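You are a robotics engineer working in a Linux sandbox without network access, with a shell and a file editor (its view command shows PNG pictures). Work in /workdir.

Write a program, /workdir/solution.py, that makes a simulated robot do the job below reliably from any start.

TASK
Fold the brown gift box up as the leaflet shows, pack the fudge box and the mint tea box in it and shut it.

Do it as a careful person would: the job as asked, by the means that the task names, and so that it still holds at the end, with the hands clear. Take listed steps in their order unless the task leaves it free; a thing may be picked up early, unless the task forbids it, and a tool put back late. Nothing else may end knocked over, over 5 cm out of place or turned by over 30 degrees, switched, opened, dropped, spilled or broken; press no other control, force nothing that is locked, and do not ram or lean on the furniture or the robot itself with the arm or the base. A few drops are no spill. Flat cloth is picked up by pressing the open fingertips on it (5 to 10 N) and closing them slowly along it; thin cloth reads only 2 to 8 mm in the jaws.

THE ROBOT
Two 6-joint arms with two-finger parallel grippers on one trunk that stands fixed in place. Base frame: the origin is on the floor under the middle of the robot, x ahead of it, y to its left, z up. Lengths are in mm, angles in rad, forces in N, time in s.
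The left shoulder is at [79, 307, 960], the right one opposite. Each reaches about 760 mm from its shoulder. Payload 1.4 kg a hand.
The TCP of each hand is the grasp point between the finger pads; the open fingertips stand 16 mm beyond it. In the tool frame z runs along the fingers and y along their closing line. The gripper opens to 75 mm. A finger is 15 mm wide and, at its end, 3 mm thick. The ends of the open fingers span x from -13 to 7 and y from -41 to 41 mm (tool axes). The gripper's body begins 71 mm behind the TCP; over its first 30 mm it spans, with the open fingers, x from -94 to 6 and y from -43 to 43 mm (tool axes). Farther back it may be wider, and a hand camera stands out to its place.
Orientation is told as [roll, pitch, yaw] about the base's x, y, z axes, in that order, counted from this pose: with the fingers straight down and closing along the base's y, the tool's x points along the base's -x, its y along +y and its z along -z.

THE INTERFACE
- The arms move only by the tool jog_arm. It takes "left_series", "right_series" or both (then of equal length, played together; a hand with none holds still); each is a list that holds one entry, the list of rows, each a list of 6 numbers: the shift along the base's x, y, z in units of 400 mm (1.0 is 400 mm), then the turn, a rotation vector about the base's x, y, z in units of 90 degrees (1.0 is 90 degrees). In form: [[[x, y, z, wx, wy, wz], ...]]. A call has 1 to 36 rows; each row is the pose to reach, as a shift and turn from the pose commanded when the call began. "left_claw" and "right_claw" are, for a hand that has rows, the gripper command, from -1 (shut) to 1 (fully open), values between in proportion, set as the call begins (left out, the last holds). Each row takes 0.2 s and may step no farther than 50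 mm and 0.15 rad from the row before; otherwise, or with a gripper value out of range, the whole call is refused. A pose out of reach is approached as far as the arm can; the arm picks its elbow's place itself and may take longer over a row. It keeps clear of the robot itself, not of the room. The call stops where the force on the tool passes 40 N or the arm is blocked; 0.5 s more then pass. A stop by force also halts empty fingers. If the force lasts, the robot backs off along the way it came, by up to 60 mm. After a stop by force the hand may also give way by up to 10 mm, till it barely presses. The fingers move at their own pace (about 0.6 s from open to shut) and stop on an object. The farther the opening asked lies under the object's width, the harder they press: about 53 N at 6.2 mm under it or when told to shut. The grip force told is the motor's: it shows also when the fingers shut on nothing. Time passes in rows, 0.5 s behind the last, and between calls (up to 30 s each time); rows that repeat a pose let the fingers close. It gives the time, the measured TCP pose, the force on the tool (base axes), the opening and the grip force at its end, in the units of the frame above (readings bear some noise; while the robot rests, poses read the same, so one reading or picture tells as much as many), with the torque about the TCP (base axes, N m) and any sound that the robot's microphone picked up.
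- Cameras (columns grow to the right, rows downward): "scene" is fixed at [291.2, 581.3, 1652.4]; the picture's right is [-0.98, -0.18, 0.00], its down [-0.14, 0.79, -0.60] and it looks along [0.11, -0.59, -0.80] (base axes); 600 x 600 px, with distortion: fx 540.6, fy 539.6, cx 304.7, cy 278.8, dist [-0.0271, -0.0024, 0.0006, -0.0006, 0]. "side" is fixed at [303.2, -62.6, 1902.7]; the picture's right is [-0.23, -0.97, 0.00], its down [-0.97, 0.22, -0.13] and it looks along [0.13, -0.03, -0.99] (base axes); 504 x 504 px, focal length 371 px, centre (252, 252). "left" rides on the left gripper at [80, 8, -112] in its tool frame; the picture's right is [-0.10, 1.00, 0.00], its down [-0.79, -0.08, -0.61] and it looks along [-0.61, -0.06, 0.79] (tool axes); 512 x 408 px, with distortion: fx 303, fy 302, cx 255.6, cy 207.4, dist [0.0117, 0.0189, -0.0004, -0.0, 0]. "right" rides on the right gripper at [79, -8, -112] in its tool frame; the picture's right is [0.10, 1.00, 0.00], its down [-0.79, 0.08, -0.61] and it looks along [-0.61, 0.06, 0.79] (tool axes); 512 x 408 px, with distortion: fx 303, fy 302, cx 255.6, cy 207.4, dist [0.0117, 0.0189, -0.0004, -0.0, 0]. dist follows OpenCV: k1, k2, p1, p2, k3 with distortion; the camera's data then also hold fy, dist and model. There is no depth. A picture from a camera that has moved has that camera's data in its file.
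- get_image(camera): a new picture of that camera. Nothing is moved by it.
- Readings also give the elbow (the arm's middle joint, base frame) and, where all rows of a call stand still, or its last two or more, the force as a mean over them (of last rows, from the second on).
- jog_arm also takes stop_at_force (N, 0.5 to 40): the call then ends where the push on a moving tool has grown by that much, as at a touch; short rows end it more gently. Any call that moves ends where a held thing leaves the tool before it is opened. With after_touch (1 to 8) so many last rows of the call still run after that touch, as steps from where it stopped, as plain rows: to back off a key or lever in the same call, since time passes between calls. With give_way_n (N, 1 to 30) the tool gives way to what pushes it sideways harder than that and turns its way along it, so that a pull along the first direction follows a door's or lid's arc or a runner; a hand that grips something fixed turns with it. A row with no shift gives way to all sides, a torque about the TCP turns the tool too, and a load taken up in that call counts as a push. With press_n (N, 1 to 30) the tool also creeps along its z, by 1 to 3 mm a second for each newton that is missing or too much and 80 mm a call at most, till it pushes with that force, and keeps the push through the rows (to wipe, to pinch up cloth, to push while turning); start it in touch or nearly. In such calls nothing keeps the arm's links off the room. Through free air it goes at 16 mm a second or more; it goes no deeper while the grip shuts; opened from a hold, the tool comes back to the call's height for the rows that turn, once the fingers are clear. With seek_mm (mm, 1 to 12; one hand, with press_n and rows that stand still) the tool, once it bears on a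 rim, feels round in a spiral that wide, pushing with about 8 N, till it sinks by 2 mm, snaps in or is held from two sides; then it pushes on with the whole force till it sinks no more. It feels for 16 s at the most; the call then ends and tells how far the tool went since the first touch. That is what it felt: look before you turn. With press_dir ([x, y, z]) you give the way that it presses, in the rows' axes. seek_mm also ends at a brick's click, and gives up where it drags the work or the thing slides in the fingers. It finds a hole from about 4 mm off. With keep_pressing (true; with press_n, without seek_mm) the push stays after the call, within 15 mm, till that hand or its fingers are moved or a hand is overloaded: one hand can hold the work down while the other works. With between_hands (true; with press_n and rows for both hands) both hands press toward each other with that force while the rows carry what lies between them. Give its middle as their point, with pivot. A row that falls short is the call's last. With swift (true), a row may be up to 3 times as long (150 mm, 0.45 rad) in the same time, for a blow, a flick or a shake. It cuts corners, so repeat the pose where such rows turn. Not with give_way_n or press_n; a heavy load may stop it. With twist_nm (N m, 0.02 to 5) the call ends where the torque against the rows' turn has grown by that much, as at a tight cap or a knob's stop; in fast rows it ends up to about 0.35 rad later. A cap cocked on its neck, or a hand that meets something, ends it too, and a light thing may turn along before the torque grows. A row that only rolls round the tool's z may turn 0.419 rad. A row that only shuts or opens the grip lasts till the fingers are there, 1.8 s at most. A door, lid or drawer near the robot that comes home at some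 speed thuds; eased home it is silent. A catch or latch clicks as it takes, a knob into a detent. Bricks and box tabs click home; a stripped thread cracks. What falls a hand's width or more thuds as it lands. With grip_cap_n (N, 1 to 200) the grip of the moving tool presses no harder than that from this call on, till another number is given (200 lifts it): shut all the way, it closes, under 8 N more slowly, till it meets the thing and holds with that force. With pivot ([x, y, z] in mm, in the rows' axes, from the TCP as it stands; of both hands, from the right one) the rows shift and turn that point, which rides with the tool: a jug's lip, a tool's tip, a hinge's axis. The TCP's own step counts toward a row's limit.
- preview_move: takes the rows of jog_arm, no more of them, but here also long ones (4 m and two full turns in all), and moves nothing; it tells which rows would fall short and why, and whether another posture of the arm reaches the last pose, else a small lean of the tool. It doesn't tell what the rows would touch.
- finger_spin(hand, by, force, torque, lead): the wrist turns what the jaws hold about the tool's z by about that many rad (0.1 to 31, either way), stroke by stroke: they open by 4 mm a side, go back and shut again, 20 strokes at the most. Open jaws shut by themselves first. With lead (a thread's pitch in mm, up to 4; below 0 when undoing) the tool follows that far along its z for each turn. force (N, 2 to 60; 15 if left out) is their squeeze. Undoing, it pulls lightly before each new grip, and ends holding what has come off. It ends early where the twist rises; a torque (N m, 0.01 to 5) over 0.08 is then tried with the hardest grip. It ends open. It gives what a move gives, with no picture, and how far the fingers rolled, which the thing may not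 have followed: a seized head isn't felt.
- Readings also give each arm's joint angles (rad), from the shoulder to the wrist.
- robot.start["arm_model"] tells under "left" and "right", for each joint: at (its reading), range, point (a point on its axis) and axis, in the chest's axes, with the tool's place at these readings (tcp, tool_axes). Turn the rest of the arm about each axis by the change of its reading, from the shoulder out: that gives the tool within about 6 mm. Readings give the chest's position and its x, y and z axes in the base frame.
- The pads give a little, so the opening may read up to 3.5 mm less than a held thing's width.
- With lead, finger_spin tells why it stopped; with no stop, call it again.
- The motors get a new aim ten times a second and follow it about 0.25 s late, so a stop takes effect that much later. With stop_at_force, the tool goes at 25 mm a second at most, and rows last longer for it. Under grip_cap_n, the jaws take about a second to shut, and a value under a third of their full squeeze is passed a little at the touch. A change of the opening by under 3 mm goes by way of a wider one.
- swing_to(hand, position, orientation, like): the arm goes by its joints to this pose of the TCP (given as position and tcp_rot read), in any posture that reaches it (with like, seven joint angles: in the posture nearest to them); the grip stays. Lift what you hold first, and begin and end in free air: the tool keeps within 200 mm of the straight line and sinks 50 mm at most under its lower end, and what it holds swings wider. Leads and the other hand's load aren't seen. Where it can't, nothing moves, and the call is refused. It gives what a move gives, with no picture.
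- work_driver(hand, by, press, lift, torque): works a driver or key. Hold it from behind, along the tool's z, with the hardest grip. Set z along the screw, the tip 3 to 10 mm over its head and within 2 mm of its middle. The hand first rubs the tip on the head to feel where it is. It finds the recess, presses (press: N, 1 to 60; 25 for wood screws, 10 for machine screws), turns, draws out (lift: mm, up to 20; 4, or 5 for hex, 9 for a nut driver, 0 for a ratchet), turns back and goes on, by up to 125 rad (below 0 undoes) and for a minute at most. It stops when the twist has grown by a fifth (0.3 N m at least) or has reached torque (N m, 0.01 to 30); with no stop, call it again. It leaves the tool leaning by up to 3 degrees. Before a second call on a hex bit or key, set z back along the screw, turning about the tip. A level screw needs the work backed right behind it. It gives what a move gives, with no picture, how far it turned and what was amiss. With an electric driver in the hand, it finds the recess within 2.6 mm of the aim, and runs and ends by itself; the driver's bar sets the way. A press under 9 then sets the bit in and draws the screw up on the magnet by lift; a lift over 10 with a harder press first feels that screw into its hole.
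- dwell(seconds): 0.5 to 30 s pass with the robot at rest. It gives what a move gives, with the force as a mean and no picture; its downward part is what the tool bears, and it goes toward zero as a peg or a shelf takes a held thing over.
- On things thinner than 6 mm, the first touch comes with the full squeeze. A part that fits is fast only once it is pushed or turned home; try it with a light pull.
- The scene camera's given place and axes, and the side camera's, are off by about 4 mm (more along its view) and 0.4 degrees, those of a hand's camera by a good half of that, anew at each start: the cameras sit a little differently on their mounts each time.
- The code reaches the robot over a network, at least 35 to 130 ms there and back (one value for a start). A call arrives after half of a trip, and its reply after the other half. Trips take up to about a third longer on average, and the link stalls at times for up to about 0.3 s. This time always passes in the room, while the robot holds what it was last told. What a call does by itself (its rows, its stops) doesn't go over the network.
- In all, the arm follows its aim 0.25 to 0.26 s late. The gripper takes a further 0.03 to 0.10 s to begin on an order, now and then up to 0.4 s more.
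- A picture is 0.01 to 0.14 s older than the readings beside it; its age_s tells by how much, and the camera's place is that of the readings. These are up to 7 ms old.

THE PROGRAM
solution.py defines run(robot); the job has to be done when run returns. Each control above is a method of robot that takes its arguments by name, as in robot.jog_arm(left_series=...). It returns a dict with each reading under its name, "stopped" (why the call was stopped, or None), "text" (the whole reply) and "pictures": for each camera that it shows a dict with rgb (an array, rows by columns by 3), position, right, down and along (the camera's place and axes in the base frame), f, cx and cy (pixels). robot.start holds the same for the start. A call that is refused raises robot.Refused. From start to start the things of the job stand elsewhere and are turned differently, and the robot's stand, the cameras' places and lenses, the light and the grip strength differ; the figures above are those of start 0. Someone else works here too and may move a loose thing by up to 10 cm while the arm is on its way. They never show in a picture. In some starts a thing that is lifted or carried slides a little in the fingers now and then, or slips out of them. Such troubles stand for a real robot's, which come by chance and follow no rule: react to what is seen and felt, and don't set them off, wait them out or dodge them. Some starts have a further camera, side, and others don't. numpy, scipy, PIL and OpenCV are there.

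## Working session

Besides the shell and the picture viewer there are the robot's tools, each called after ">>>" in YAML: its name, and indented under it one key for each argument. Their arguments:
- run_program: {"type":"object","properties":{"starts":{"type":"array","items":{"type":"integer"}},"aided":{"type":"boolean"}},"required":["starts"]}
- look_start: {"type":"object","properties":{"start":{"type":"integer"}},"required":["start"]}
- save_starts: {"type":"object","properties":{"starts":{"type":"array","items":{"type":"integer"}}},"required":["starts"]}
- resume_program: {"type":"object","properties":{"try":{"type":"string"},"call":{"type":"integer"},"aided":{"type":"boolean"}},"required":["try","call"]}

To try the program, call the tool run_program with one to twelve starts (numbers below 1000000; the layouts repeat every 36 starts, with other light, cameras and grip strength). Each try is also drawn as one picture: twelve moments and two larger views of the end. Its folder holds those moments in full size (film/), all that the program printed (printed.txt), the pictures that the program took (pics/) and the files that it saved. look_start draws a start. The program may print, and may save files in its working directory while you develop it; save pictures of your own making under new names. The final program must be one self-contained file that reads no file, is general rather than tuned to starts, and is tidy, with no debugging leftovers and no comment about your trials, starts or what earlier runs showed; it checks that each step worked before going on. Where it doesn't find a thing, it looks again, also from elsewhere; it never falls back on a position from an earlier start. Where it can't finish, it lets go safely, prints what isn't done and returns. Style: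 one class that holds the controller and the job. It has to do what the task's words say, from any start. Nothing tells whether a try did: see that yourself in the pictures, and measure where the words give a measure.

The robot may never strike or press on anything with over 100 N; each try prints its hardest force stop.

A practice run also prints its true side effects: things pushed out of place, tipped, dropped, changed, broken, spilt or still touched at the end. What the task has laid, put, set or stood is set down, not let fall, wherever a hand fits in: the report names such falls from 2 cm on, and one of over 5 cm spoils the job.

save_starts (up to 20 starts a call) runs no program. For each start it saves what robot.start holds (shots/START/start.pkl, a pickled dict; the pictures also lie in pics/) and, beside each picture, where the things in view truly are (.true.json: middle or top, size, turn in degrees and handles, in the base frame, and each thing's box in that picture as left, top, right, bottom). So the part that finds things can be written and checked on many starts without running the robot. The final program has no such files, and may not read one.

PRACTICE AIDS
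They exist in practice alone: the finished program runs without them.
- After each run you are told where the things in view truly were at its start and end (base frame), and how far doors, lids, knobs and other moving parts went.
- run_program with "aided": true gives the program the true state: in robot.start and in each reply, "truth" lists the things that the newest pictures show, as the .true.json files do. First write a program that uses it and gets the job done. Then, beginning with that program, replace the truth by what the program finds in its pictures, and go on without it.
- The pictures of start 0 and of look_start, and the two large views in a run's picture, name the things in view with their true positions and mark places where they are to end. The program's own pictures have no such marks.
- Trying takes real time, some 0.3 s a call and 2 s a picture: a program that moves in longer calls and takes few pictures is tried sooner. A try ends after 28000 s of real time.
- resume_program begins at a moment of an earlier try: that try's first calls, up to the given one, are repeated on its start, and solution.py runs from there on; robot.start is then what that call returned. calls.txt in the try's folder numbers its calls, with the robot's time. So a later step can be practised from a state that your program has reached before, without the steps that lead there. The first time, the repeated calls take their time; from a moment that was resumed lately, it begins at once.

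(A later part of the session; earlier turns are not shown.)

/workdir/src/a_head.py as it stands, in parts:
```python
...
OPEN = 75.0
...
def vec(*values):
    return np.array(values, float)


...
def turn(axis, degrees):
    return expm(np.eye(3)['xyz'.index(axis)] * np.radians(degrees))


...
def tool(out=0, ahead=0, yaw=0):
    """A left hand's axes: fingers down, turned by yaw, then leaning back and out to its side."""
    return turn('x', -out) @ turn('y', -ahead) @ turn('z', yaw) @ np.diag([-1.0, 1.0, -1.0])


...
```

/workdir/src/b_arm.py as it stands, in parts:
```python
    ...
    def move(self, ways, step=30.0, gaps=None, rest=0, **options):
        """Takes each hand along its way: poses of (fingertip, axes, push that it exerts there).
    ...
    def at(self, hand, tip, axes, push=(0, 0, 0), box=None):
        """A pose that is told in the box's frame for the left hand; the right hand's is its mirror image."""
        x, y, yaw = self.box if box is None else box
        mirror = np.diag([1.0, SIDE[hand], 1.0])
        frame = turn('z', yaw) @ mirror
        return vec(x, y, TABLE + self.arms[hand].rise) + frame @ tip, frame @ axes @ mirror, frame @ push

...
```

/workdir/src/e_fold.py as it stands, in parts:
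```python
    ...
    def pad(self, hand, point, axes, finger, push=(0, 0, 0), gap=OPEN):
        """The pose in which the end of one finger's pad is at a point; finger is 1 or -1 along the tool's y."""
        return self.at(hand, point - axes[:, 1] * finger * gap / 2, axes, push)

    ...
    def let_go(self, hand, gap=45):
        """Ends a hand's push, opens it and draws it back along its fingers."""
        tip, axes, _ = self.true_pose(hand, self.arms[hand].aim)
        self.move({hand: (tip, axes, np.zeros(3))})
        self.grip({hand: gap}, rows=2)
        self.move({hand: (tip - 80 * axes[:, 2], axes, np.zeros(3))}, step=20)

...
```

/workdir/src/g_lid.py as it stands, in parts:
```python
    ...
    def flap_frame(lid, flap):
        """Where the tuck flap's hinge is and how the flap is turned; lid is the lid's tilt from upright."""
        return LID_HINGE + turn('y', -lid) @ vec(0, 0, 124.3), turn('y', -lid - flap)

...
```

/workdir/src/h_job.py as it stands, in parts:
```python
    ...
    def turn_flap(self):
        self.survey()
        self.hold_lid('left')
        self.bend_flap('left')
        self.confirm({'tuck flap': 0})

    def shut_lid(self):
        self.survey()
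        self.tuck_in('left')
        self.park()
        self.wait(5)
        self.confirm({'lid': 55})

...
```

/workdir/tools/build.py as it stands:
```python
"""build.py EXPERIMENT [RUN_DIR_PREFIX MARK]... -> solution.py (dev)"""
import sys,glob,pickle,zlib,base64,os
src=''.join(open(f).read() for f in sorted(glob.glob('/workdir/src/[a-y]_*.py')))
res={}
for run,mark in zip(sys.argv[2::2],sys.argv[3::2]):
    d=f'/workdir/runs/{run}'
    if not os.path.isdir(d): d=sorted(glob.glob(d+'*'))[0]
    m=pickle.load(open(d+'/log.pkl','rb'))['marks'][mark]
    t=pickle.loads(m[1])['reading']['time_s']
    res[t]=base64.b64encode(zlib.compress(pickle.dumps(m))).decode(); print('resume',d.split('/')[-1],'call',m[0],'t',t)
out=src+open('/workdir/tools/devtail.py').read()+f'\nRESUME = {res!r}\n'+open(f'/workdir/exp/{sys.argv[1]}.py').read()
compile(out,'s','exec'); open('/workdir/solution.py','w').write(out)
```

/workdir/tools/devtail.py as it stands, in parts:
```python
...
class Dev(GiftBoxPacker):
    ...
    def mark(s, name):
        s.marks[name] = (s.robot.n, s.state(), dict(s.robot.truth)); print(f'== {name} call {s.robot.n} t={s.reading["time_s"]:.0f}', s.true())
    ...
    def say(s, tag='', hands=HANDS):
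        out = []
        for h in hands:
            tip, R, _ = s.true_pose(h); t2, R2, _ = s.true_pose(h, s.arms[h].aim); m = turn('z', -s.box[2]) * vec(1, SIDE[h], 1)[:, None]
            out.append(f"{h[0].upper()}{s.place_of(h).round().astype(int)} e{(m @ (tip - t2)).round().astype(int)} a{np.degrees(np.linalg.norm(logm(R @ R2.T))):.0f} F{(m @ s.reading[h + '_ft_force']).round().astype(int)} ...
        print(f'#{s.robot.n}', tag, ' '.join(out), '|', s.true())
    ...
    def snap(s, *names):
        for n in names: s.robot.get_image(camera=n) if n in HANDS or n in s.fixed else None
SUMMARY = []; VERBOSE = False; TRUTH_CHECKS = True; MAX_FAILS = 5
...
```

>>> resume_program:
  try: "057_start3"
  call: 480
  aided: true

```text
start 3: the program ran to its end; ended at 850 s after 79 calls; force stops 4, the hardest at 53 N; side effects: none; picture: runs/059_start3/film.png
truly, at the start (base frame, mm): brown gift box middle [298.0, 146.0, 741.0], turned -105.0 degrees; fudge box middle [479.0, 410.0, 750.0], turned -79.0 degrees; brown gift box inside top [302.0, 145.0, 743.0], turned -105.0 degrees; mint tea box middle [450.0, -286.0, 750.0], turned 29.0 degrees; brown gift box left inner wall middle [352.0, 346.0, 741.0], turned to 0.0 degrees (shut 90.0, open 0.0); brown gift box left wall top middle [343.0, 312.0, 741.0], turned to 0.0 degrees (shut 90.0, open 0.0); brown gift box left front ear middle [240.0, 295.0, 741.0], turned to -0.0 degrees (shut 90.0, open 0.0); brown gift box left outer wall middle [334.0, 277.0, 741.0], turned to 0.0 degrees (shut 90.0, open 0.0); brown gift box right inner wall middle [244.0, -54.0, 741.0], turned to 0.0 degrees (shut 90.0, open 0.0); box leaflet middle [673.0, -223.0, 873.0], turned -90.0 degrees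; brown gift box right wall top middle [253.0, -20.0, 741.0], turned to 0.0 degrees (shut 90.0, open 0.0); brown gift box left back ear middle [424.0, 245.0, 741.0], turned to 0.0 degrees (shut 90.0, open 0.0); brown gift box right back ear middle [356.0, -3.0, 741.0], turned to 0.0 degrees (shut 90.0, open 0.0)
truly, at the end (base frame, mm): brown gift box middle [370.0, -20.0, 741.0], turned -4.0 degrees; fudge box middle [442.0, 383.0, 750.0], turned -178.0 degrees; brown gift box inside top [370.0, -16.0, 743.0], turned -4.0 degrees; mint tea box middle [443.0, -386.0, 767.0], turned 3.0 degrees; brown gift box tuck flap middle [385.0, 220.0, 872.0], turned to 0.0 degrees (shut 90.0, open 0.0); brown gift box front wall middle [365.0, -89.0, 773.0], turned to 80.3 degrees (shut 90.0, open 0.0); brown gift box left front ear middle [268.0, -54.0, 777.0], turned to 91.2 degrees (shut 90.0, open 0.0); brown gift box left lid wing middle [264.0, 154.0, 818.0], turned to -0.3 degrees (shut 90.0, open 0.0); brown gift box lid middle [380.0, 146.0, 818.0], turned to -1.4 degrees (shut 90.0, open 0.0); brown gift box right front ear middle [468.0, -67.0, 777.0], turned to 86.6 degrees (shut 90.0, open 0.0); brown gift box right inner wall middle [488.0, -27.0, 810.0], turned to 71.4 degrees (shut 90.0, open 0.0); brown gift box left outer wall middle [234.0, -11.0, 742.0], turned to 0.1 degrees (shut 90.0, open 0.0); brown gift box right lid wing middle [496.0, 140.0, 818.0], turned to -0.8 degrees (shut 90.0, open 0.0); brown gift box left wall top middle [198.0, -9.0, 742.0], turned to -1.3 degrees (shut 90.0, open 0.0); brown gift box right outer wall middle [495.0, -28.0, 766.0], turned to 48.0 degrees (shut 90.0, open 0.0); box leaflet middle [673.0, -223.0, 873.0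], turned -90.0 degrees
truly, parts that move: brown gift box left inner wall turns from 90 (shut) to 0 (open) degrees: 0 at the start, 0 to 49.2 on the way, 15.8 at the end; brown gift box left wall top turns from 90 (shut) to 0 (open) degrees: 0 at the start, -1.6 to 3.4 on the way, -1.3 at the end; brown gift box left front ear turns from 90 (shut) to 0 (open) degrees: -0 at the start, -19.4 to 157.5 on the way, 91.2 at the end; brown gift box left outer wall turns from 90 (shut) to 0 (open) degrees: 0 at the start, -4.4 to 3.1 on the way, 0.1 at the end; brown gift box right inner wall turns from 90 (shut) to 0 (open) degrees: 0 at the start, 0 to 132.5 on the way, 71.4 at the end; brown gift box right wall top turns from 90 (shut) to 0 (open) degrees: 0 at the start, -1.2 to 70.3 on the way, 35.8 at the end; brown gift box left back ear turns from 90 (shut) to 0 (open) degrees: 0 at the start, -16.6 to 154.5 on the way, 89.3 at the end; brown gift box right back ear turns from 90 (shut) to 0 (open) degrees: 0 at the start, -20.2 to 147.8 on the way, 85.6 at the end
[16 #499 survey<turn_flap: the gift box is not to be seen] [16 #519 survey<turn_flap: the gift box is not to be seen] [16 #539 survey<turn_flap: the gift box is not to be seen] GAVE UP DIED RuntimeError('the gift box is not to be seen')
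```

```bash
cd /workdir && cat > exp/lid.py <<'EOF'
def experiment(g):
    Dev.only = 'lid|tuck|front wall|back wall'
    g.angles.update({'lid': 0, 'tuck flap': 0})
    g.let_go('left')
    g.turn_flap()
    g.mark('17'); g.index = 17
    g.shut_lid(); g.mark('end'); SUMMARY.append('DONE')
EOF
python3 tools/build.py lid 047_start14 wings
```

```text
resume 047_start14 call 421 t 707.9
```

>>> resume_program:
  try: "047_start14"
  call: 421
  aided: true

```text
start 14: the program ran to its end; ended at 770 s after 46 calls; force stops 0; side effects: welcome box lid is still touched; welcome box flap is still touched; picture: runs/060_start14/film.png
truly, at the start (base frame, mm): brown gift box middle [305.0, -44.0, 741.0], turned -75.0 degrees; fudge box middle [209.0, 333.0, 750.0], turned -4.0 degrees; brown gift box inside top [309.0, -43.0, 743.0], turned -75.0 degrees; mint tea box middle [247.0, -374.0, 750.0], turned 145.0 degrees; brown gift box left outer wall middle [268.0, 87.0, 741.0], turned to 0.0 degrees (shut 90.0, open 0.0); brown gift box left back ear middle [362.0, 105.0, 741.0], turned to 0.0 degrees (shut 90.0, open 0.0); brown gift box left wall top middle [259.0, 122.0, 741.0], turned to 0.0 degrees (shut 90.0, open 0.0); brown gift box left inner wall middle [249.0, 156.0, 741.0], turned to 0.0 degrees (shut 90.0, open 0.0); brown gift box back wall middle [398.0, -18.0, 741.0], turned to -0.0 degrees (shut 90.0, open 0.0); brown gift box left front ear middle [179.0, 55.0, 741.0], turned to -0.0 degrees (shut 90.0, open 0.0); brown gift box left lid wing middle [459.0, 119.0, 741.0], turned to 0.0 degrees (shut 90.0, open 0.0); brown gift box right front ear middle [247.0, -193.0, 741.0], turned to -0.0 degrees (shut 90.0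, open 0.0); brown gift box right outer wall middle [341.0, -175.0, 741.0], turned to 0.0 degrees (shut 90.0, open 0.0); brown gift box right wall top middle [351.0, -210.0, 741.0], turned to 0.0 degrees (shut 90.0, open 0.0); brown gift box front wall middle [212.0, -70.0, 741.0], turned to 0.0 degrees (shut 90.0, open 0.0); brown gift box lid middle [489.0, 7.0, 741.0], turned to -0.0 degrees (shut 90.0, open 0.0)
truly, at the end (base frame, mm): brown gift box middle [374.0, -29.0, 741.0], turned -88.0 degrees; fudge box middle [379.0, 15.0, 753.0], turned 2.0 degrees; brown gift box inside top [378.0, -29.0, 743.0], turned -88.0 degrees; mint tea box middle [387.0, -70.0, 753.0], turned -179.0 degrees; brown gift box tuck flap middle [395.0, -29.0, 913.0], turned to 114.8 degrees (shut 90.0, open 0.0); brown gift box lid middle [429.0, -27.0, 868.0], turned to 11.7 degrees (shut 90.0, open 0.0); brown gift box left lid wing middle [402.0, 65.0, 865.0], turned to 86.6 degrees (shut 90.0, open 0.0); brown gift box left wall top middle [370.0, 71.0, 807.0], turned to 81.4 degrees (shut 90.0, open 0.0); brown gift box right lid wing middle [408.0, -120.0, 865.0], turned to 90.0 degrees (shut 90.0, open 0.0); brown gift box back wall middle [439.0, -27.0, 774.0], turned to 88.0 degrees (shut 90.0, open 0.0); brown gift box left inner wall middle [370.0, 67.0, 775.0], turned to 97.9 degrees (shut 90.0, open 0.0); brown gift box left outer wall middle [370.0, 74.0, 774.0], turned to 89.6 degrees (shut 90.0, open 0.0); brown gift box left front ear middle [335.0, 70.0, 773.0], turned to 89.6 degrees (shut 90.0, open 0.0); brown gift box front wall middle [310.0, -31.0, 774.0], turned to 90.1 degrees (shut 90.0, open 0.0); brown gift box right wall top middle [377.0, -129.0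, 807.0], turned to 79.2 degrees (shut 90.0, open 0.0); brown gift box right inner wall middle [377.0, -126.0, 776.0], turned to 100.1 degrees (shut 90.0, open 0.0)
truly, parts that move: brown gift box left outer wall turns from 90 (shut) to 0 (open) degrees: 0 at the start, 0 to 89.6 on the way, 89.6 at the end; brown gift box left back ear turns from 90 (shut) to 0 (open) degrees: 0 at the start, 0 to 0 on the way, 0 at the end; brown gift box left wall top turns from 90 (shut) to 0 (open) degrees: 0 at the start, 0 to 81.6 on the way, 81.4 at the end; brown gift box left inner wall turns from 90 (shut) to 0 (open) degrees: 0 at the start, 0 to 97.9 on the way, 97.9 at the end; brown gift box back wall turns from 90 (shut) to 0 (open) degrees: -0 at the start, -0 to 88 on the way, 88 at the end; brown gift box left front ear turns from 90 (shut) to 0 (open) degrees: -0 at the start, -0 to 89.6 on the way, 89.6 at the end; brown gift box left lid wing turns from 90 (shut) to 0 (open) degrees: 0 at the start, 0 to 86.7 on the way, 86.6 at the end; brown gift box right front ear turns from 90 (shut) to 0 (open) degrees: -0 at the start, -0 to -0 on the way, -0 at the end
DIED RuntimeError('the arms stopped: stopped in row 3 (left hand): the arm was blocke
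```

```bash
cd /workdir && sed 's/np.float64//g; s/  */ /g; s/\[ /[/g' runs/060_start14/dev.txt | cut -c1-190
```

```text
#429 EST 0.45 [399.6 0.9 -1.7] d[1.6 -0.1 -0.4] | bawa=88 frwa=90 Lliwi=87 Rliwi=90 box[396, -4, 741]-1/0
#433 lid held L[72 35 227] e[0 0 -4] a0 F[-2 0 7] g1.8 R[-10 346 191] e[0 0 1] a0 F[0 1 -1] g0.0 | bawa=88 frwa=90 Lliwi=87 Rliwi=90 box[396, -3, 741]-1/0
#434 flap bent 80 L[6 35 197] e[0 0 1] a0 F[-1 0 4] g1.8 | bawa=88 frwa=90 Lliwi=87 li=14 Rliwi=90 tufl=69 box[395, -2, 741]-2/0
#435 flap a L[7 34 193] e[3 3 4] a1 F[-1 1 7] g10.7 | bawa=88 frwa=90 Lliwi=87 li=13 Rliwi=90 tufl=70 box[395, -2, 741]-2/0
#436 flap b L[10 34 183] e[5 3 10] a3 F[-1 1 8] g26.5 | bawa=88 frwa=90 Lliwi=87 li=11 Rliwi=90 tufl=80 box[395, -2, 741]-2/0
 #437 NOTE ['stopped in row 4 (left hand): the arm was blocked; the commanded pose is now the measured one']
 #438 NOTE ['stopped in row 2 (left hand): the arm was blocked; the commanded pose is now the measured one']
#439 flap c L[20 33 170] e[5 2 1] a2 F[-3 3 8] g26.1 | bawa=88 frwa=90 Lliwi=87 li=7 Rliwi=90 tufl=118 box[395, -2, 741]-2/0
#444 creased L[-23 97 192] e[-2 1 -11] a2 F[2 -1 -2] g49.6 | bawa=88 frwa=90 Lliwi=87 Rliwi=90 tufl=64 box[395, -2, 741]-2/0
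#451 EST 0.54 [398. 1.3 -2.5] d[-1.6 0.4 -0.8] | bawa=88 frwa=90 Lliwi=87 Rliwi=90 tufl=64 box[395, -2, 741]-2/0
#451 SHOWS tuck flap 0.97 true 63.8
== 17 call 451 t=749 bawa=88 frwa=90 Lliwi=87 Rliwi=90 tufl=64 box[395, -2, 741]-2/0
#456 EST 0.57 [397.7 1.3 -2.5] d[-0.3 0. -0. ] | bawa=88 frwa=90 Lliwi=87 Rliwi=90 tufl=64 box[395, -2, 741]-2/0
#458 (0, 56, 10) 75 0.0 L[67 19 227] e[0 1 -1] a0 F[-4 1 -2] g74.9 | bawa=88 frwa=90 Lliwi=87 Rliwi=90 tufl=66 box[395, -2, 741]-2/0
#459 (9, 68, 5) 75 0.0 L[36 19 201] e[-5 1 -7] a2 F[3 0 0] g74.9 | bawa=88 frwa=90 Lliwi=87 Rliwi=90 tufl=72 box[395, -2, 741]-2/0
#460 (13, 82, 0) 75 0.1 L[28 25 175] e[-4 7 -14] a3 F[-4 2 -1] g74.9 | bawa=88 frwa=90 Lliwi=87 li=2 Rliwi=90 tufl=71 box[395, -2, 741]-2/0
#461 (12, 95, -4) 47 45.7 L[30 24 174] e[8 6 -5] a2 F[-1 2 3] g56.9 | bawa=88 frwa=90 Lliwi=87 li=-5 Rliwi=90 tufl=81 box[374, -3, 743]-2/1
#462 (12, 106, -7) 47 45.2 L[37 20 173] e[13 3 3] a4 F[-3 1 4] g56.8 | bawa=88 frwa=90 Lliwi=87 li=-5 Rliwi=90 tufl=83 box[373, -7, 745]-2/3
#463 (22, 112, -9) 50 45.4 L[42 19 170] e[30 2 18] a8 F[4 4 13] g56.8 | bawa=88 frwa=90 Lliwi=87 li=-6 Rliwi=90 tufl=87 box[373, -8, 747]-2/5
#464 (40, 112, 6) 52 45.0 L[18 11 166] e[28 -6 36] a8 F[1 4 11] g56.7 | bawa=88 frwa=90 Lliwi=87 Rliwi=90 tufl=91 box[371, -16, 742]-2/0
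#465 (54, 112, 20) 52 43.9 L[12 9 159] e[36 -9 49] a11 F[0 5 11] g56.7 | bawa=88 frwa=90 Lliwi=87 li=7 Rliwi=90 tufl=102 box[370, -19, 741]-1/0
#466 (63, 112, 29) 52 43.7 L[14 4 155] e[43 -13 60] a14 F[-1 5 13] g56.5 | bawa=88 frwa=90 Lliwi=87 li=9 Rliwi=90 tufl=112 box[372, -24, 741]0/0
 #467 NOTE ['stopped in row 3 (left hand): the arm was blocked; the commanded pose is now the measured one']
lution.py", line 1352, in tuck_in
 self.move({hand: pose}, step=8, rest=1, gaps={hand: gap} if abs(gap - self.gap(hand)) > 3.2 else None)
 ~~~~~~~~~^^^^^^^^^^^^^^^^^^^^^^^^^^^^^^^^^^^^^^^^^^^^^^^^^^^^^^^^^^^^^^^^^^^^^^^^^^^^^^^^^^^^^^^^^^^^^
 File "solution.py", line 255, in move
 self.play({hand: path + path[-1:] * rest for hand, path in paths.items()}, gaps, **options)
 ~~~~~~~~~^^^^^^^^^^^^^^^^^^^^^^^^^^^^^^^^^^^^^^^^^^^^^^^^^^^^^^^^^^^^^^^^^^^^^^^^^^^^^^^^^^
 File "solution.py", line 339, in play
 raise RuntimeError(f'the arms stopped: {reason}')
RuntimeError: the arms stopped: stopped in row 3 (left hand): the arm was blocked; the commanded pose is now the measured one

#467 died L[16 -2 158] e[0 0 0] a0 F[1 1 2] g56.5 R[-2 344 191] e[0 0 0] a0 F[-1 1 0] g0.0 | bawa=88 frwa=90 Lliwi=87 li=12 Rliwi=90 tufl=115 box[374, -29, 741]2/0
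```

```bash
cd /workdir && cat > exp/lid.py <<'EOF'
def experiment(g):
    Dev.only = 'lid$|tuck|back wall'; Dev.fine = 1
    g.angles.update({'lid': 0, 'tuck flap': 0})
    g.let_go('left')
    g.turn_flap()
    hand = 'left'
    def astride(lid, flap, ahead, back=0.0, down=0.0, off=0.0):
        hinge, rotation = g.flap_frame(lid, flap)
        point, normal = hinge + rotation @ vec(1.5 + off, 22, 44), turn('y', -lid)[:, 0]
        axes = turn('y', -ahead) @ tool(np.interp(point[2], (130, 240), (40, 54)), 0, -90)
        return g.pad(hand, point - 6 * axes[:, 0], axes, -1, (back, 0, -down), OPEN)
    g.move({'right': g.at('right', (20, 230, 150), tool(50, 0, -90))})
    g.move({hand: [g.at(hand, (30, 200, 265), tool(54, 14, -90))] + [astride(0, 56, 14, off=off) for off in (40, 10)]}, gaps={hand: OPEN})
    g.say('pre', ['left'])
    for st in ((0, 56, 10), (2.2, 59, 9, 0, .4), (4.5, 62, 7.5, -.2, .9), (6.7, 65, 6, -.4, 1.3), (9, 68, 5, -0.5, 1.8), (11, 75, 2.5, 0, 2.6)):
        g.move({hand: astride(*st)}, step=8, rest=1); g.say(st[:2], ['left']); g.snap('right')
EOF
python3 tools/build.py lid 047_start14 wings
```

```text
resume 047_start14 call 421 t 707.9
```

>>> resume_program:
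  try: "047_start14"
  call: 421
  aided: true

```text
start 14: the program ran to its end; ended at 762 s after 44 calls; force stops 0; side effects: none; picture: runs/061_start14/film.png
truly, at the start (base frame, mm): brown gift box middle [305.0, -44.0, 741.0], turned -75.0 degrees; fudge box middle [209.0, 333.0, 750.0], turned -4.0 degrees; brown gift box inside top [309.0, -43.0, 743.0], turned -75.0 degrees; mint tea box middle [247.0, -374.0, 750.0], turned 145.0 degrees; brown gift box left outer wall middle [268.0, 87.0, 741.0], turned to 0.0 degrees (shut 90.0, open 0.0); brown gift box left back ear middle [362.0, 105.0, 741.0], turned to 0.0 degrees (shut 90.0, open 0.0); brown gift box left wall top middle [259.0, 122.0, 741.0], turned to 0.0 degrees (shut 90.0, open 0.0); brown gift box left inner wall middle [249.0, 156.0, 741.0], turned to 0.0 degrees (shut 90.0, open 0.0); brown gift box back wall middle [398.0, -18.0, 741.0], turned to -0.0 degrees (shut 90.0, open 0.0); brown gift box left front ear middle [179.0, 55.0, 741.0], turned to -0.0 degrees (shut 90.0, open 0.0); brown gift box left lid wing middle [459.0, 119.0, 741.0], turned to 0.0 degrees (shut 90.0, open 0.0); brown gift box right front ear middle [247.0, -193.0, 741.0], turned to -0.0 degrees (shut 90.0, open 0.0); brown gift box right outer wall middle [341.0, -175.0, 741.0], turned to 0.0 degrees (shut 90.0, open 0.0); brown gift box right wall top middle [351.0, -210.0, 741.0], turned to 0.0 degrees (shut 90.0, open 0.0); brown gift box front wall middle [212.0, -70.0, 741.0], turned to 0.0 degrees (shut 90.0, open 0.0); brown gift box lid middle [489.0, 7.0, 741.0], turned to -0.0 degrees (shut 90.0, open 0.0)
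truly, at the end (base frame, mm): brown gift box middle [394.0, -2.0, 741.0], turned -92.0 degrees; fudge box middle [403.0, 41.0, 753.0], turned -3.0 degrees; brown gift box inside top [398.0, -2.0, 743.0], turned -92.0 degrees; mint tea box middle [404.0, -41.0, 753.0], turned 176.0 degrees; brown gift box tuck flap middle [436.0, -4.0, 940.0], turned to 73.2 degrees (shut 90.0, open 0.0); brown gift box lid middle [462.0, -5.0, 869.0], turned to 1.1 degrees (shut 90.0, open 0.0); brown gift box left lid wing middle [442.0, 89.0, 870.0], turned to 86.7 degrees (shut 90.0, open 0.0); brown gift box right lid wing middle [434.0, -96.0, 870.0], turned to 90.1 degrees (shut 90.0, open 0.0); brown gift box left wall top middle [399.0, 98.0, 807.0], turned to 81.5 degrees (shut 90.0, open 0.0); brown gift box back wall middle [460.0, -5.0, 774.0], turned to 87.6 degrees (shut 90.0, open 0.0); brown gift box right wall top middle [390.0, -102.0, 807.0], turned to 79.2 degrees (shut 90.0, open 0.0); brown gift box left inner wall middle [398.0, 94.0, 775.0], turned to 97.8 degrees (shut 90.0, open 0.0); brown gift box left outer wall middle [399.0, 101.0, 774.0], turned to 89.6 degrees (shut 90.0, open 0.0); brown gift box left front ear middle [363.0, 99.0, 773.0], turned to 89.6 degrees (shut 90.0, open 0.0); brown gift box right outer wall middle [390.0, -106.0, 774.0], turned to 89.7 degrees (shut 90.0, open 0.0); brown gift box front wall middle [331.0, 1.0, 774.0], turned to 90.1 degrees (shut 90.0, open 0.0)
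truly, parts that move: brown gift box left outer wall turns from 90 (shut) to 0 (open) degrees: 0 at the start, 0 to 89.6 on the way, 89.6 at the end; brown gift box left back ear turns from 90 (shut) to 0 (open) degrees: 0 at the start, 0 to 0 on the way, 0 at the end; brown gift box left wall top turns from 90 (shut) to 0 (open) degrees: 0 at the start, 0 to 81.6 on the way, 81.5 at the end; brown gift box left inner wall turns from 90 (shut) to 0 (open) degrees: 0 at the start, 0 to 97.8 on the way, 97.8 at the end; brown gift box back wall turns from 90 (shut) to 0 (open) degrees: -0 at the start, -0 to 87.6 on the way, 87.6 at the end; brown gift box left front ear turns from 90 (shut) to 0 (open) degrees: -0 at the start, -0 to 89.6 on the way, 89.6 at the end; brown gift box left lid wing turns from 90 (shut) to 0 (open) degrees: 0 at the start, 0 to 86.7 on the way, 86.7 at the end; brown gift box right front ear turns from 90 (shut) to 0 (open) degrees: -0 at the start, -0 to -0 on the way, -0 at the end
```

```bash
cd /workdir && sed 's/np.float64//g; s/  */ /g; s/\[ /[/g' runs/061_start14/dev.txt | cut -c1-150 | tail -13; python3 - <<'EOF'
import glob,cv2,numpy as np
f=sorted(glob.glob('/workdir/runs/061_start14/pics/*right.png'))[-6:]
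ims=[cv2.imread(x) for x in f]; ims=[(255*(i/255.)**.7).astype(np.uint8) for i in ims]
cv2.imwrite('/workdir/v/a.png',cv2.resize(np.vstack([np.hstack(ims[:3]),np.hstack(ims[3:])]),None,fx=.85,fy=.85))
EOF
```

```text
 #437 NOTE ['stopped in row 4 (left hand): the arm was blocked; the commanded pose is now the measured one']
 #438 NOTE ['stopped in row 2 (left hand): the arm was blocked; the commanded pose is now the measured one']
#439 flap c L[20 33 170] e[6 2 1] a1 F[-2 3 8] g26.1 | bawa=87.6 li=6.6 tufl=119.1 box[394, -2, 741]-2/0
#444 creased L[-24 98 190] e[-3 2 -13] a3 F[0 -1 -1] g49.5 | bawa=87.6 tufl=64.7 box[394, -2, 741]-2/0
#451 EST 0.55 [397.4 1.4 -2.6] d[-2.2 0.6 -1. ] | bawa=87.6 tufl=64.7 box[394, -2, 741]-2/0
#451 SHOWS tuck flap 0.97 true 64.7
#453 pre L[67 18 231] e[-4 -1 -7] a1 F[4 0 0] g74.6 | bawa=87.6 tufl=67.3 box[394, -2, 741]-2/0
#454 (0, 56) L[66 19 227] e[0 1 -1] a0 F[-4 2 -1] g74.6 | bawa=87.6 tufl=67.5 box[394, -2, 741]-2/0
#456 (2.2, 59) L[60 18 219] e[0 0 -4] a0 F[2 0 1] g74.6 | bawa=87.6 li=2.8 tufl=73.3 box[394, -2, 741]-2/0
#458 (4.5, 62) L[54 20 215] e[1 2 -4] a0 F[4 -1 1] g74.6 | bawa=87.6 li=3.1 tufl=79.2 box[394, -2, 741]-2/0
#460 (6.7, 65) L[45 19 211] e[-2 0 -3] a1 F[2 -1 1] g74.6 | bawa=87.6 li=3.1 tufl=84.3 box[394, -2, 741]-2/0
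#462 (9, 68) L[38 21 200] e[-4 3 -9] a2 F[1 -1 0] g74.6 | bawa=87.6 tufl=73.8 box[394, -2, 741]-2/0
#464 (11, 75) L[30 23 186] e[-6 5 -14] a3 F[-3 1 0] g74.6 | bawa=87.6 tufl=73.2 box[394, -2, 741]-2/0
```

View /workdir/v/a.png

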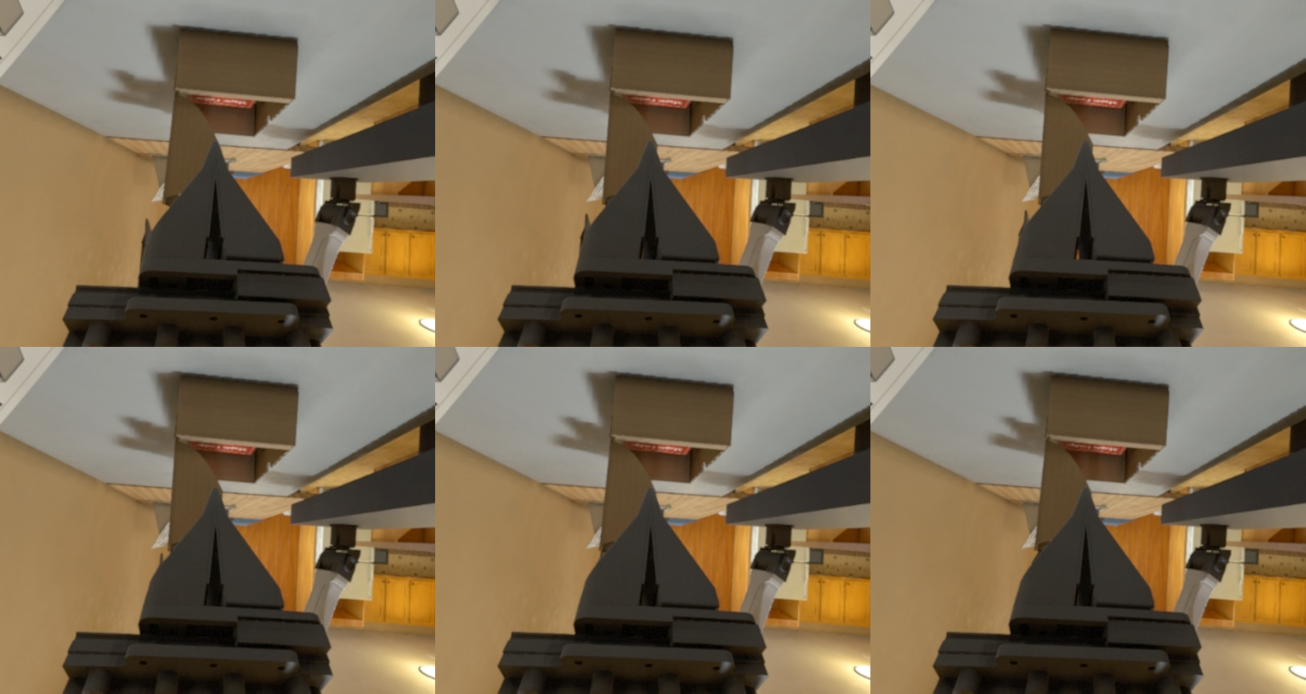

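```bash
cd /workdir && wc -l src/*.py tools/*.py && cat src/g_lid.py && cat exp/lid.py
```

```text
   158 src/a_head.py
   197 src/b_arm.py
   406 src/c_eye.py
    46 src/d_prep.py
   326 src/e_fold.py
   142 src/f_pack.py
    91 src/g_lid.py
   230 src/h_job.py
    26 tools/apex.py
    12 tools/build.py
   149 tools/chk.py
    28 tools/col.py
    11 tools/col2.py
    21 tools/common.py
    61 tools/dev.py
    79 tools/devtail.py
    66 tools/fitflat.py
    29 tools/hid.py
    29 tools/jid.py
    25 tools/model.py
    12 tools/ov.py
    29 tools/rect.py
    16 tools/seg.py
    13 tools/sheet.py
    22 tools/show.py
    21 tools/stiff.py
     8 tools/sub.py
    12 tools/summ.py
    10 tools/t1.py
    13 tools/t2.py
     9 tools/t3.py
    11 tools/tops.py
    12 tools/tops2.py
    16 tools/wr.py
  2336 total

    # ------------------------------------------------------------------ the lid

    @staticmethod
    def flap_frame(lid, flap):
        """Where the tuck flap's hinge is and how the flap is turned; lid is the lid's tilt from upright."""
        return LID_HINGE + turn('y', -lid) @ vec(0, 0, 124.3), turn('y', -lid - flap)

    def flap_grip(self, hand, lid=-2.0, flap=0.0, press=0.0, back=0.0):
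        """The pose of a hand that grips the tuck flap and presses toward the lid's hinge."""
        hinge, rotation = self.flap_frame(lid, flap)
        axes = rotation @ tool(55, 0, -90)
        return self.at(hand, hinge + rotation @ vec(0, 35, 40) - back * axes[:, 2], axes, turn('y', -lid) @ DOWN * press)

    def hold_lid(self, hand):
        """Grips the upright lid by its tuck flap and presses the box down through it."""
        self.move({hand: [self.at(hand, (20, 190, 240), tool(45, 20, -90)), self.flap_grip(hand, back=75)]}, gaps={hand: 60})
        self.move({hand: self.flap_grip(hand)}, step=15)
        self.grip({hand: 0}, rows=4)
        self.check_card(hand)
        self.move({hand: self.flap_grip(hand, press=11)})
        self.trace('lid held')

    def fold_wing(self, hand):
        self.sweep(hand, vec(69, 92, 138), ((60, 60, 60), (25, 30, 35), (0, 0, 0)), 3.0, 143)
        self.angles[hand + ' lid wing'] = 85

    def bend_flap(self, hand):
        """Bends the tuck flap that this hand grips as far as the wrist goes, and presses it on with the upper finger."""
        def pressing(lid, flap, force, gap=26):
            hinge, rotation = self.flap_frame(lid, flap)
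            point = hinge + rotation @ vec(1.5, 35, 34)
            return self.pad(hand, point - 7 * axes[:, 0], axes, 1, force * unit(LID_HINGE + (-25, 35, 0) - point), gap)

        most = next((total for total in range(88, 70, -2)
                     if self.solve(hand, *self.flap_grip(hand, 8, total - 3)[:2], self.arms[hand].aim) is not None), 70)
        axes = turn('y', -most) @ tool(55, 0, -90)
        self.move({hand: [self.flap_grip(hand, 0.12 * total, 0.88 * total, 5) for total in np.linspace(0, most, 6)]},
                  step=12, rest=2)
        self.trace(f'flap bent {most}')
        self.check_card(hand)
        self.move({hand: pressing(10, most - 4, 5, 10)}, gaps={hand: 10}, rest=1)
        self.trace('flap a')
        self.move({hand: pressing(9, 90, 7)}, gaps={hand: 26}, rest=1)
        self.trace('flap b')
        self.move({hand: pressing(5, 104, 8.5)}, step=5, rest=1)
        self.trace('flap c')
        self.wait(5)
        self.move({hand: [pressing(4, 85, 4), pressing(2, 62, 0)]}, step=10)
        self.angles.update({'lid': 0, 'tuck flap': 56})
        self.let_go(hand, 50)
        self.trace('creased')

    def tuck_in(self, hand):
        """Folds the tuck flap in with one finger, backs the lid with the other and carries both down between the jaws.

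        The other hand then takes the lid over and presses it shut.
        """
        def astride(lid, flap, ahead, back=0.0, down=0.0, off=0.0):
            hinge, rotation = self.flap_frame(lid, flap)
            point, normal = hinge + rotation @ vec(1.5 + off, 22, 44), turn('y', -lid)[:, 0]
            axes = turn('y', -ahead) @ tool(np.interp(point[2], (130, 240), (40, 54)), 0, -90)
            gap = min((1.5 + (hinge - point) @ normal) / cos(lid - ahead), OPEN) if flap > 90 else OPEN
            return self.pad(hand, point - 6 * axes[:, 0], axes, -1, (back, 0, -down), gap), gap

        def on_lid(lid, force=0.0, off=0.0):
            fold = turn('y', -lid)
            return self.touch(other, LID_HINGE + fold @ vec(1.5 + off, 55, 100), tool(46, -5, -90), -fold[:, 0], force * DOWN)

        other = OTHER[hand]
        lid, flap = self.angles['lid'], self.angles['tuck flap']
        self.move({hand: [self.at(hand, (30, 200, 265), tool(54, 14, -90))] + [astride(lid, flap, 14, off=off)[0] for off in (40, 10)]},
                  gaps={hand: OPEN})
        for stage in ((lid, flap, 10), (9, 68, 5, -0.5, 1.8), (13, 82, 0, 0.3, 3.4), (12, 95, -4, 0.8, 4.2), (12, 106, -7, 0.5, 4.2),
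                      (22, 112, -9, -1, 4.3), (40, 112, 6, -0.8, 3.8), (54, 112, 20, -0.5, 3.2), (63, 112, 29, 0, 3.2), (70, 112, 34, 0, 3.2)):
            pose, gap = astride(*stage)
            self.move({hand: pose}, step=8, rest=1, gaps={hand: gap} if abs(gap - self.gap(hand)) > 3.2 else None)
            self.angles.update({'lid': stage[0], 'tuck flap': stage[1]})
            self.trace(f'{stage[:3]} {gap:.0f} {self.reading[hand + "_gripper_force"]}')
        self.move({other: [self.at(other, (-15, 170, 180), tool(46, -5, -90)), on_lid(62, off=25), on_lid(62)]}, gaps={other: 0})
        self.move({other: [on_lid(68, 1), on_lid(75, 3.5)]}, step=6, rest=1)
        self.trace('taken')
        tip, axes, _ = pose
        self.move({hand: [(tip - back * axes[:, 2], axes, np.zeros(3)) for back in (0, 15, 70)]}, step=10, gaps={hand: gap + 6})
        self.trace('let go')
        self.move({other: [on_lid(82, 4.5), on_lid(90, 6), on_lid(91, 9)]}, step=5, rest=2)
        self.trace('shut')
        self.wait(6)
        self.move({other: [on_lid(90), on_lid(90, off=50)]}, step=8, rest=1)
        self.trace('off')
        self.angles.update({'lid': 90, 'tuck flap': 90})
def experiment(g):
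    Dev.only = 'lid$|tuck|back wall'; Dev.fine = 1
    g.angles.update({'lid': 0, 'tuck flap': 0})
    g.let_go('left')
    g.turn_flap()
    hand = 'left'
    def astride(lid, flap, ahead, back=0.0, down=0.0, off=0.0):
        hinge, rotation = g.flap_frame(lid, flap)
        point, normal = hinge + rotation @ vec(1.5 + off, 22, 44), turn('y', -lid)[:, 0]
        axes = turn('y', -ahead) @ tool(np.interp(point[2], (130, 240), (40, 54)), 0, -90)
        return g.pad(hand, point - 6 * axes[:, 0], axes, -1, (back, 0, -down), OPEN)
    g.move({'right': g.at('right', (20, 230, 150), tool(50, 0, -90))})
    g.move({hand: [g.at(hand, (30, 200, 265), tool(54, 14, -90))] + [astride(0, 56, 14, off=off) for off in (40, 10)]}, gaps={hand: OPEN})
    g.say('pre', ['left'])
    for st in ((0, 56, 10), (2.2, 59, 9, 0, .4), (4.5, 62, 7.5, -.2, .9), (6.7, 65, 6, -.4, 1.3), (9, 68, 5, -0.5, 1.8), (11, 75, 2.5, 0, 2.6)):
        g.move({hand: astride(*st)}, step=8, rest=1); g.say(st[:2], ['left']); g.snap('right')
```

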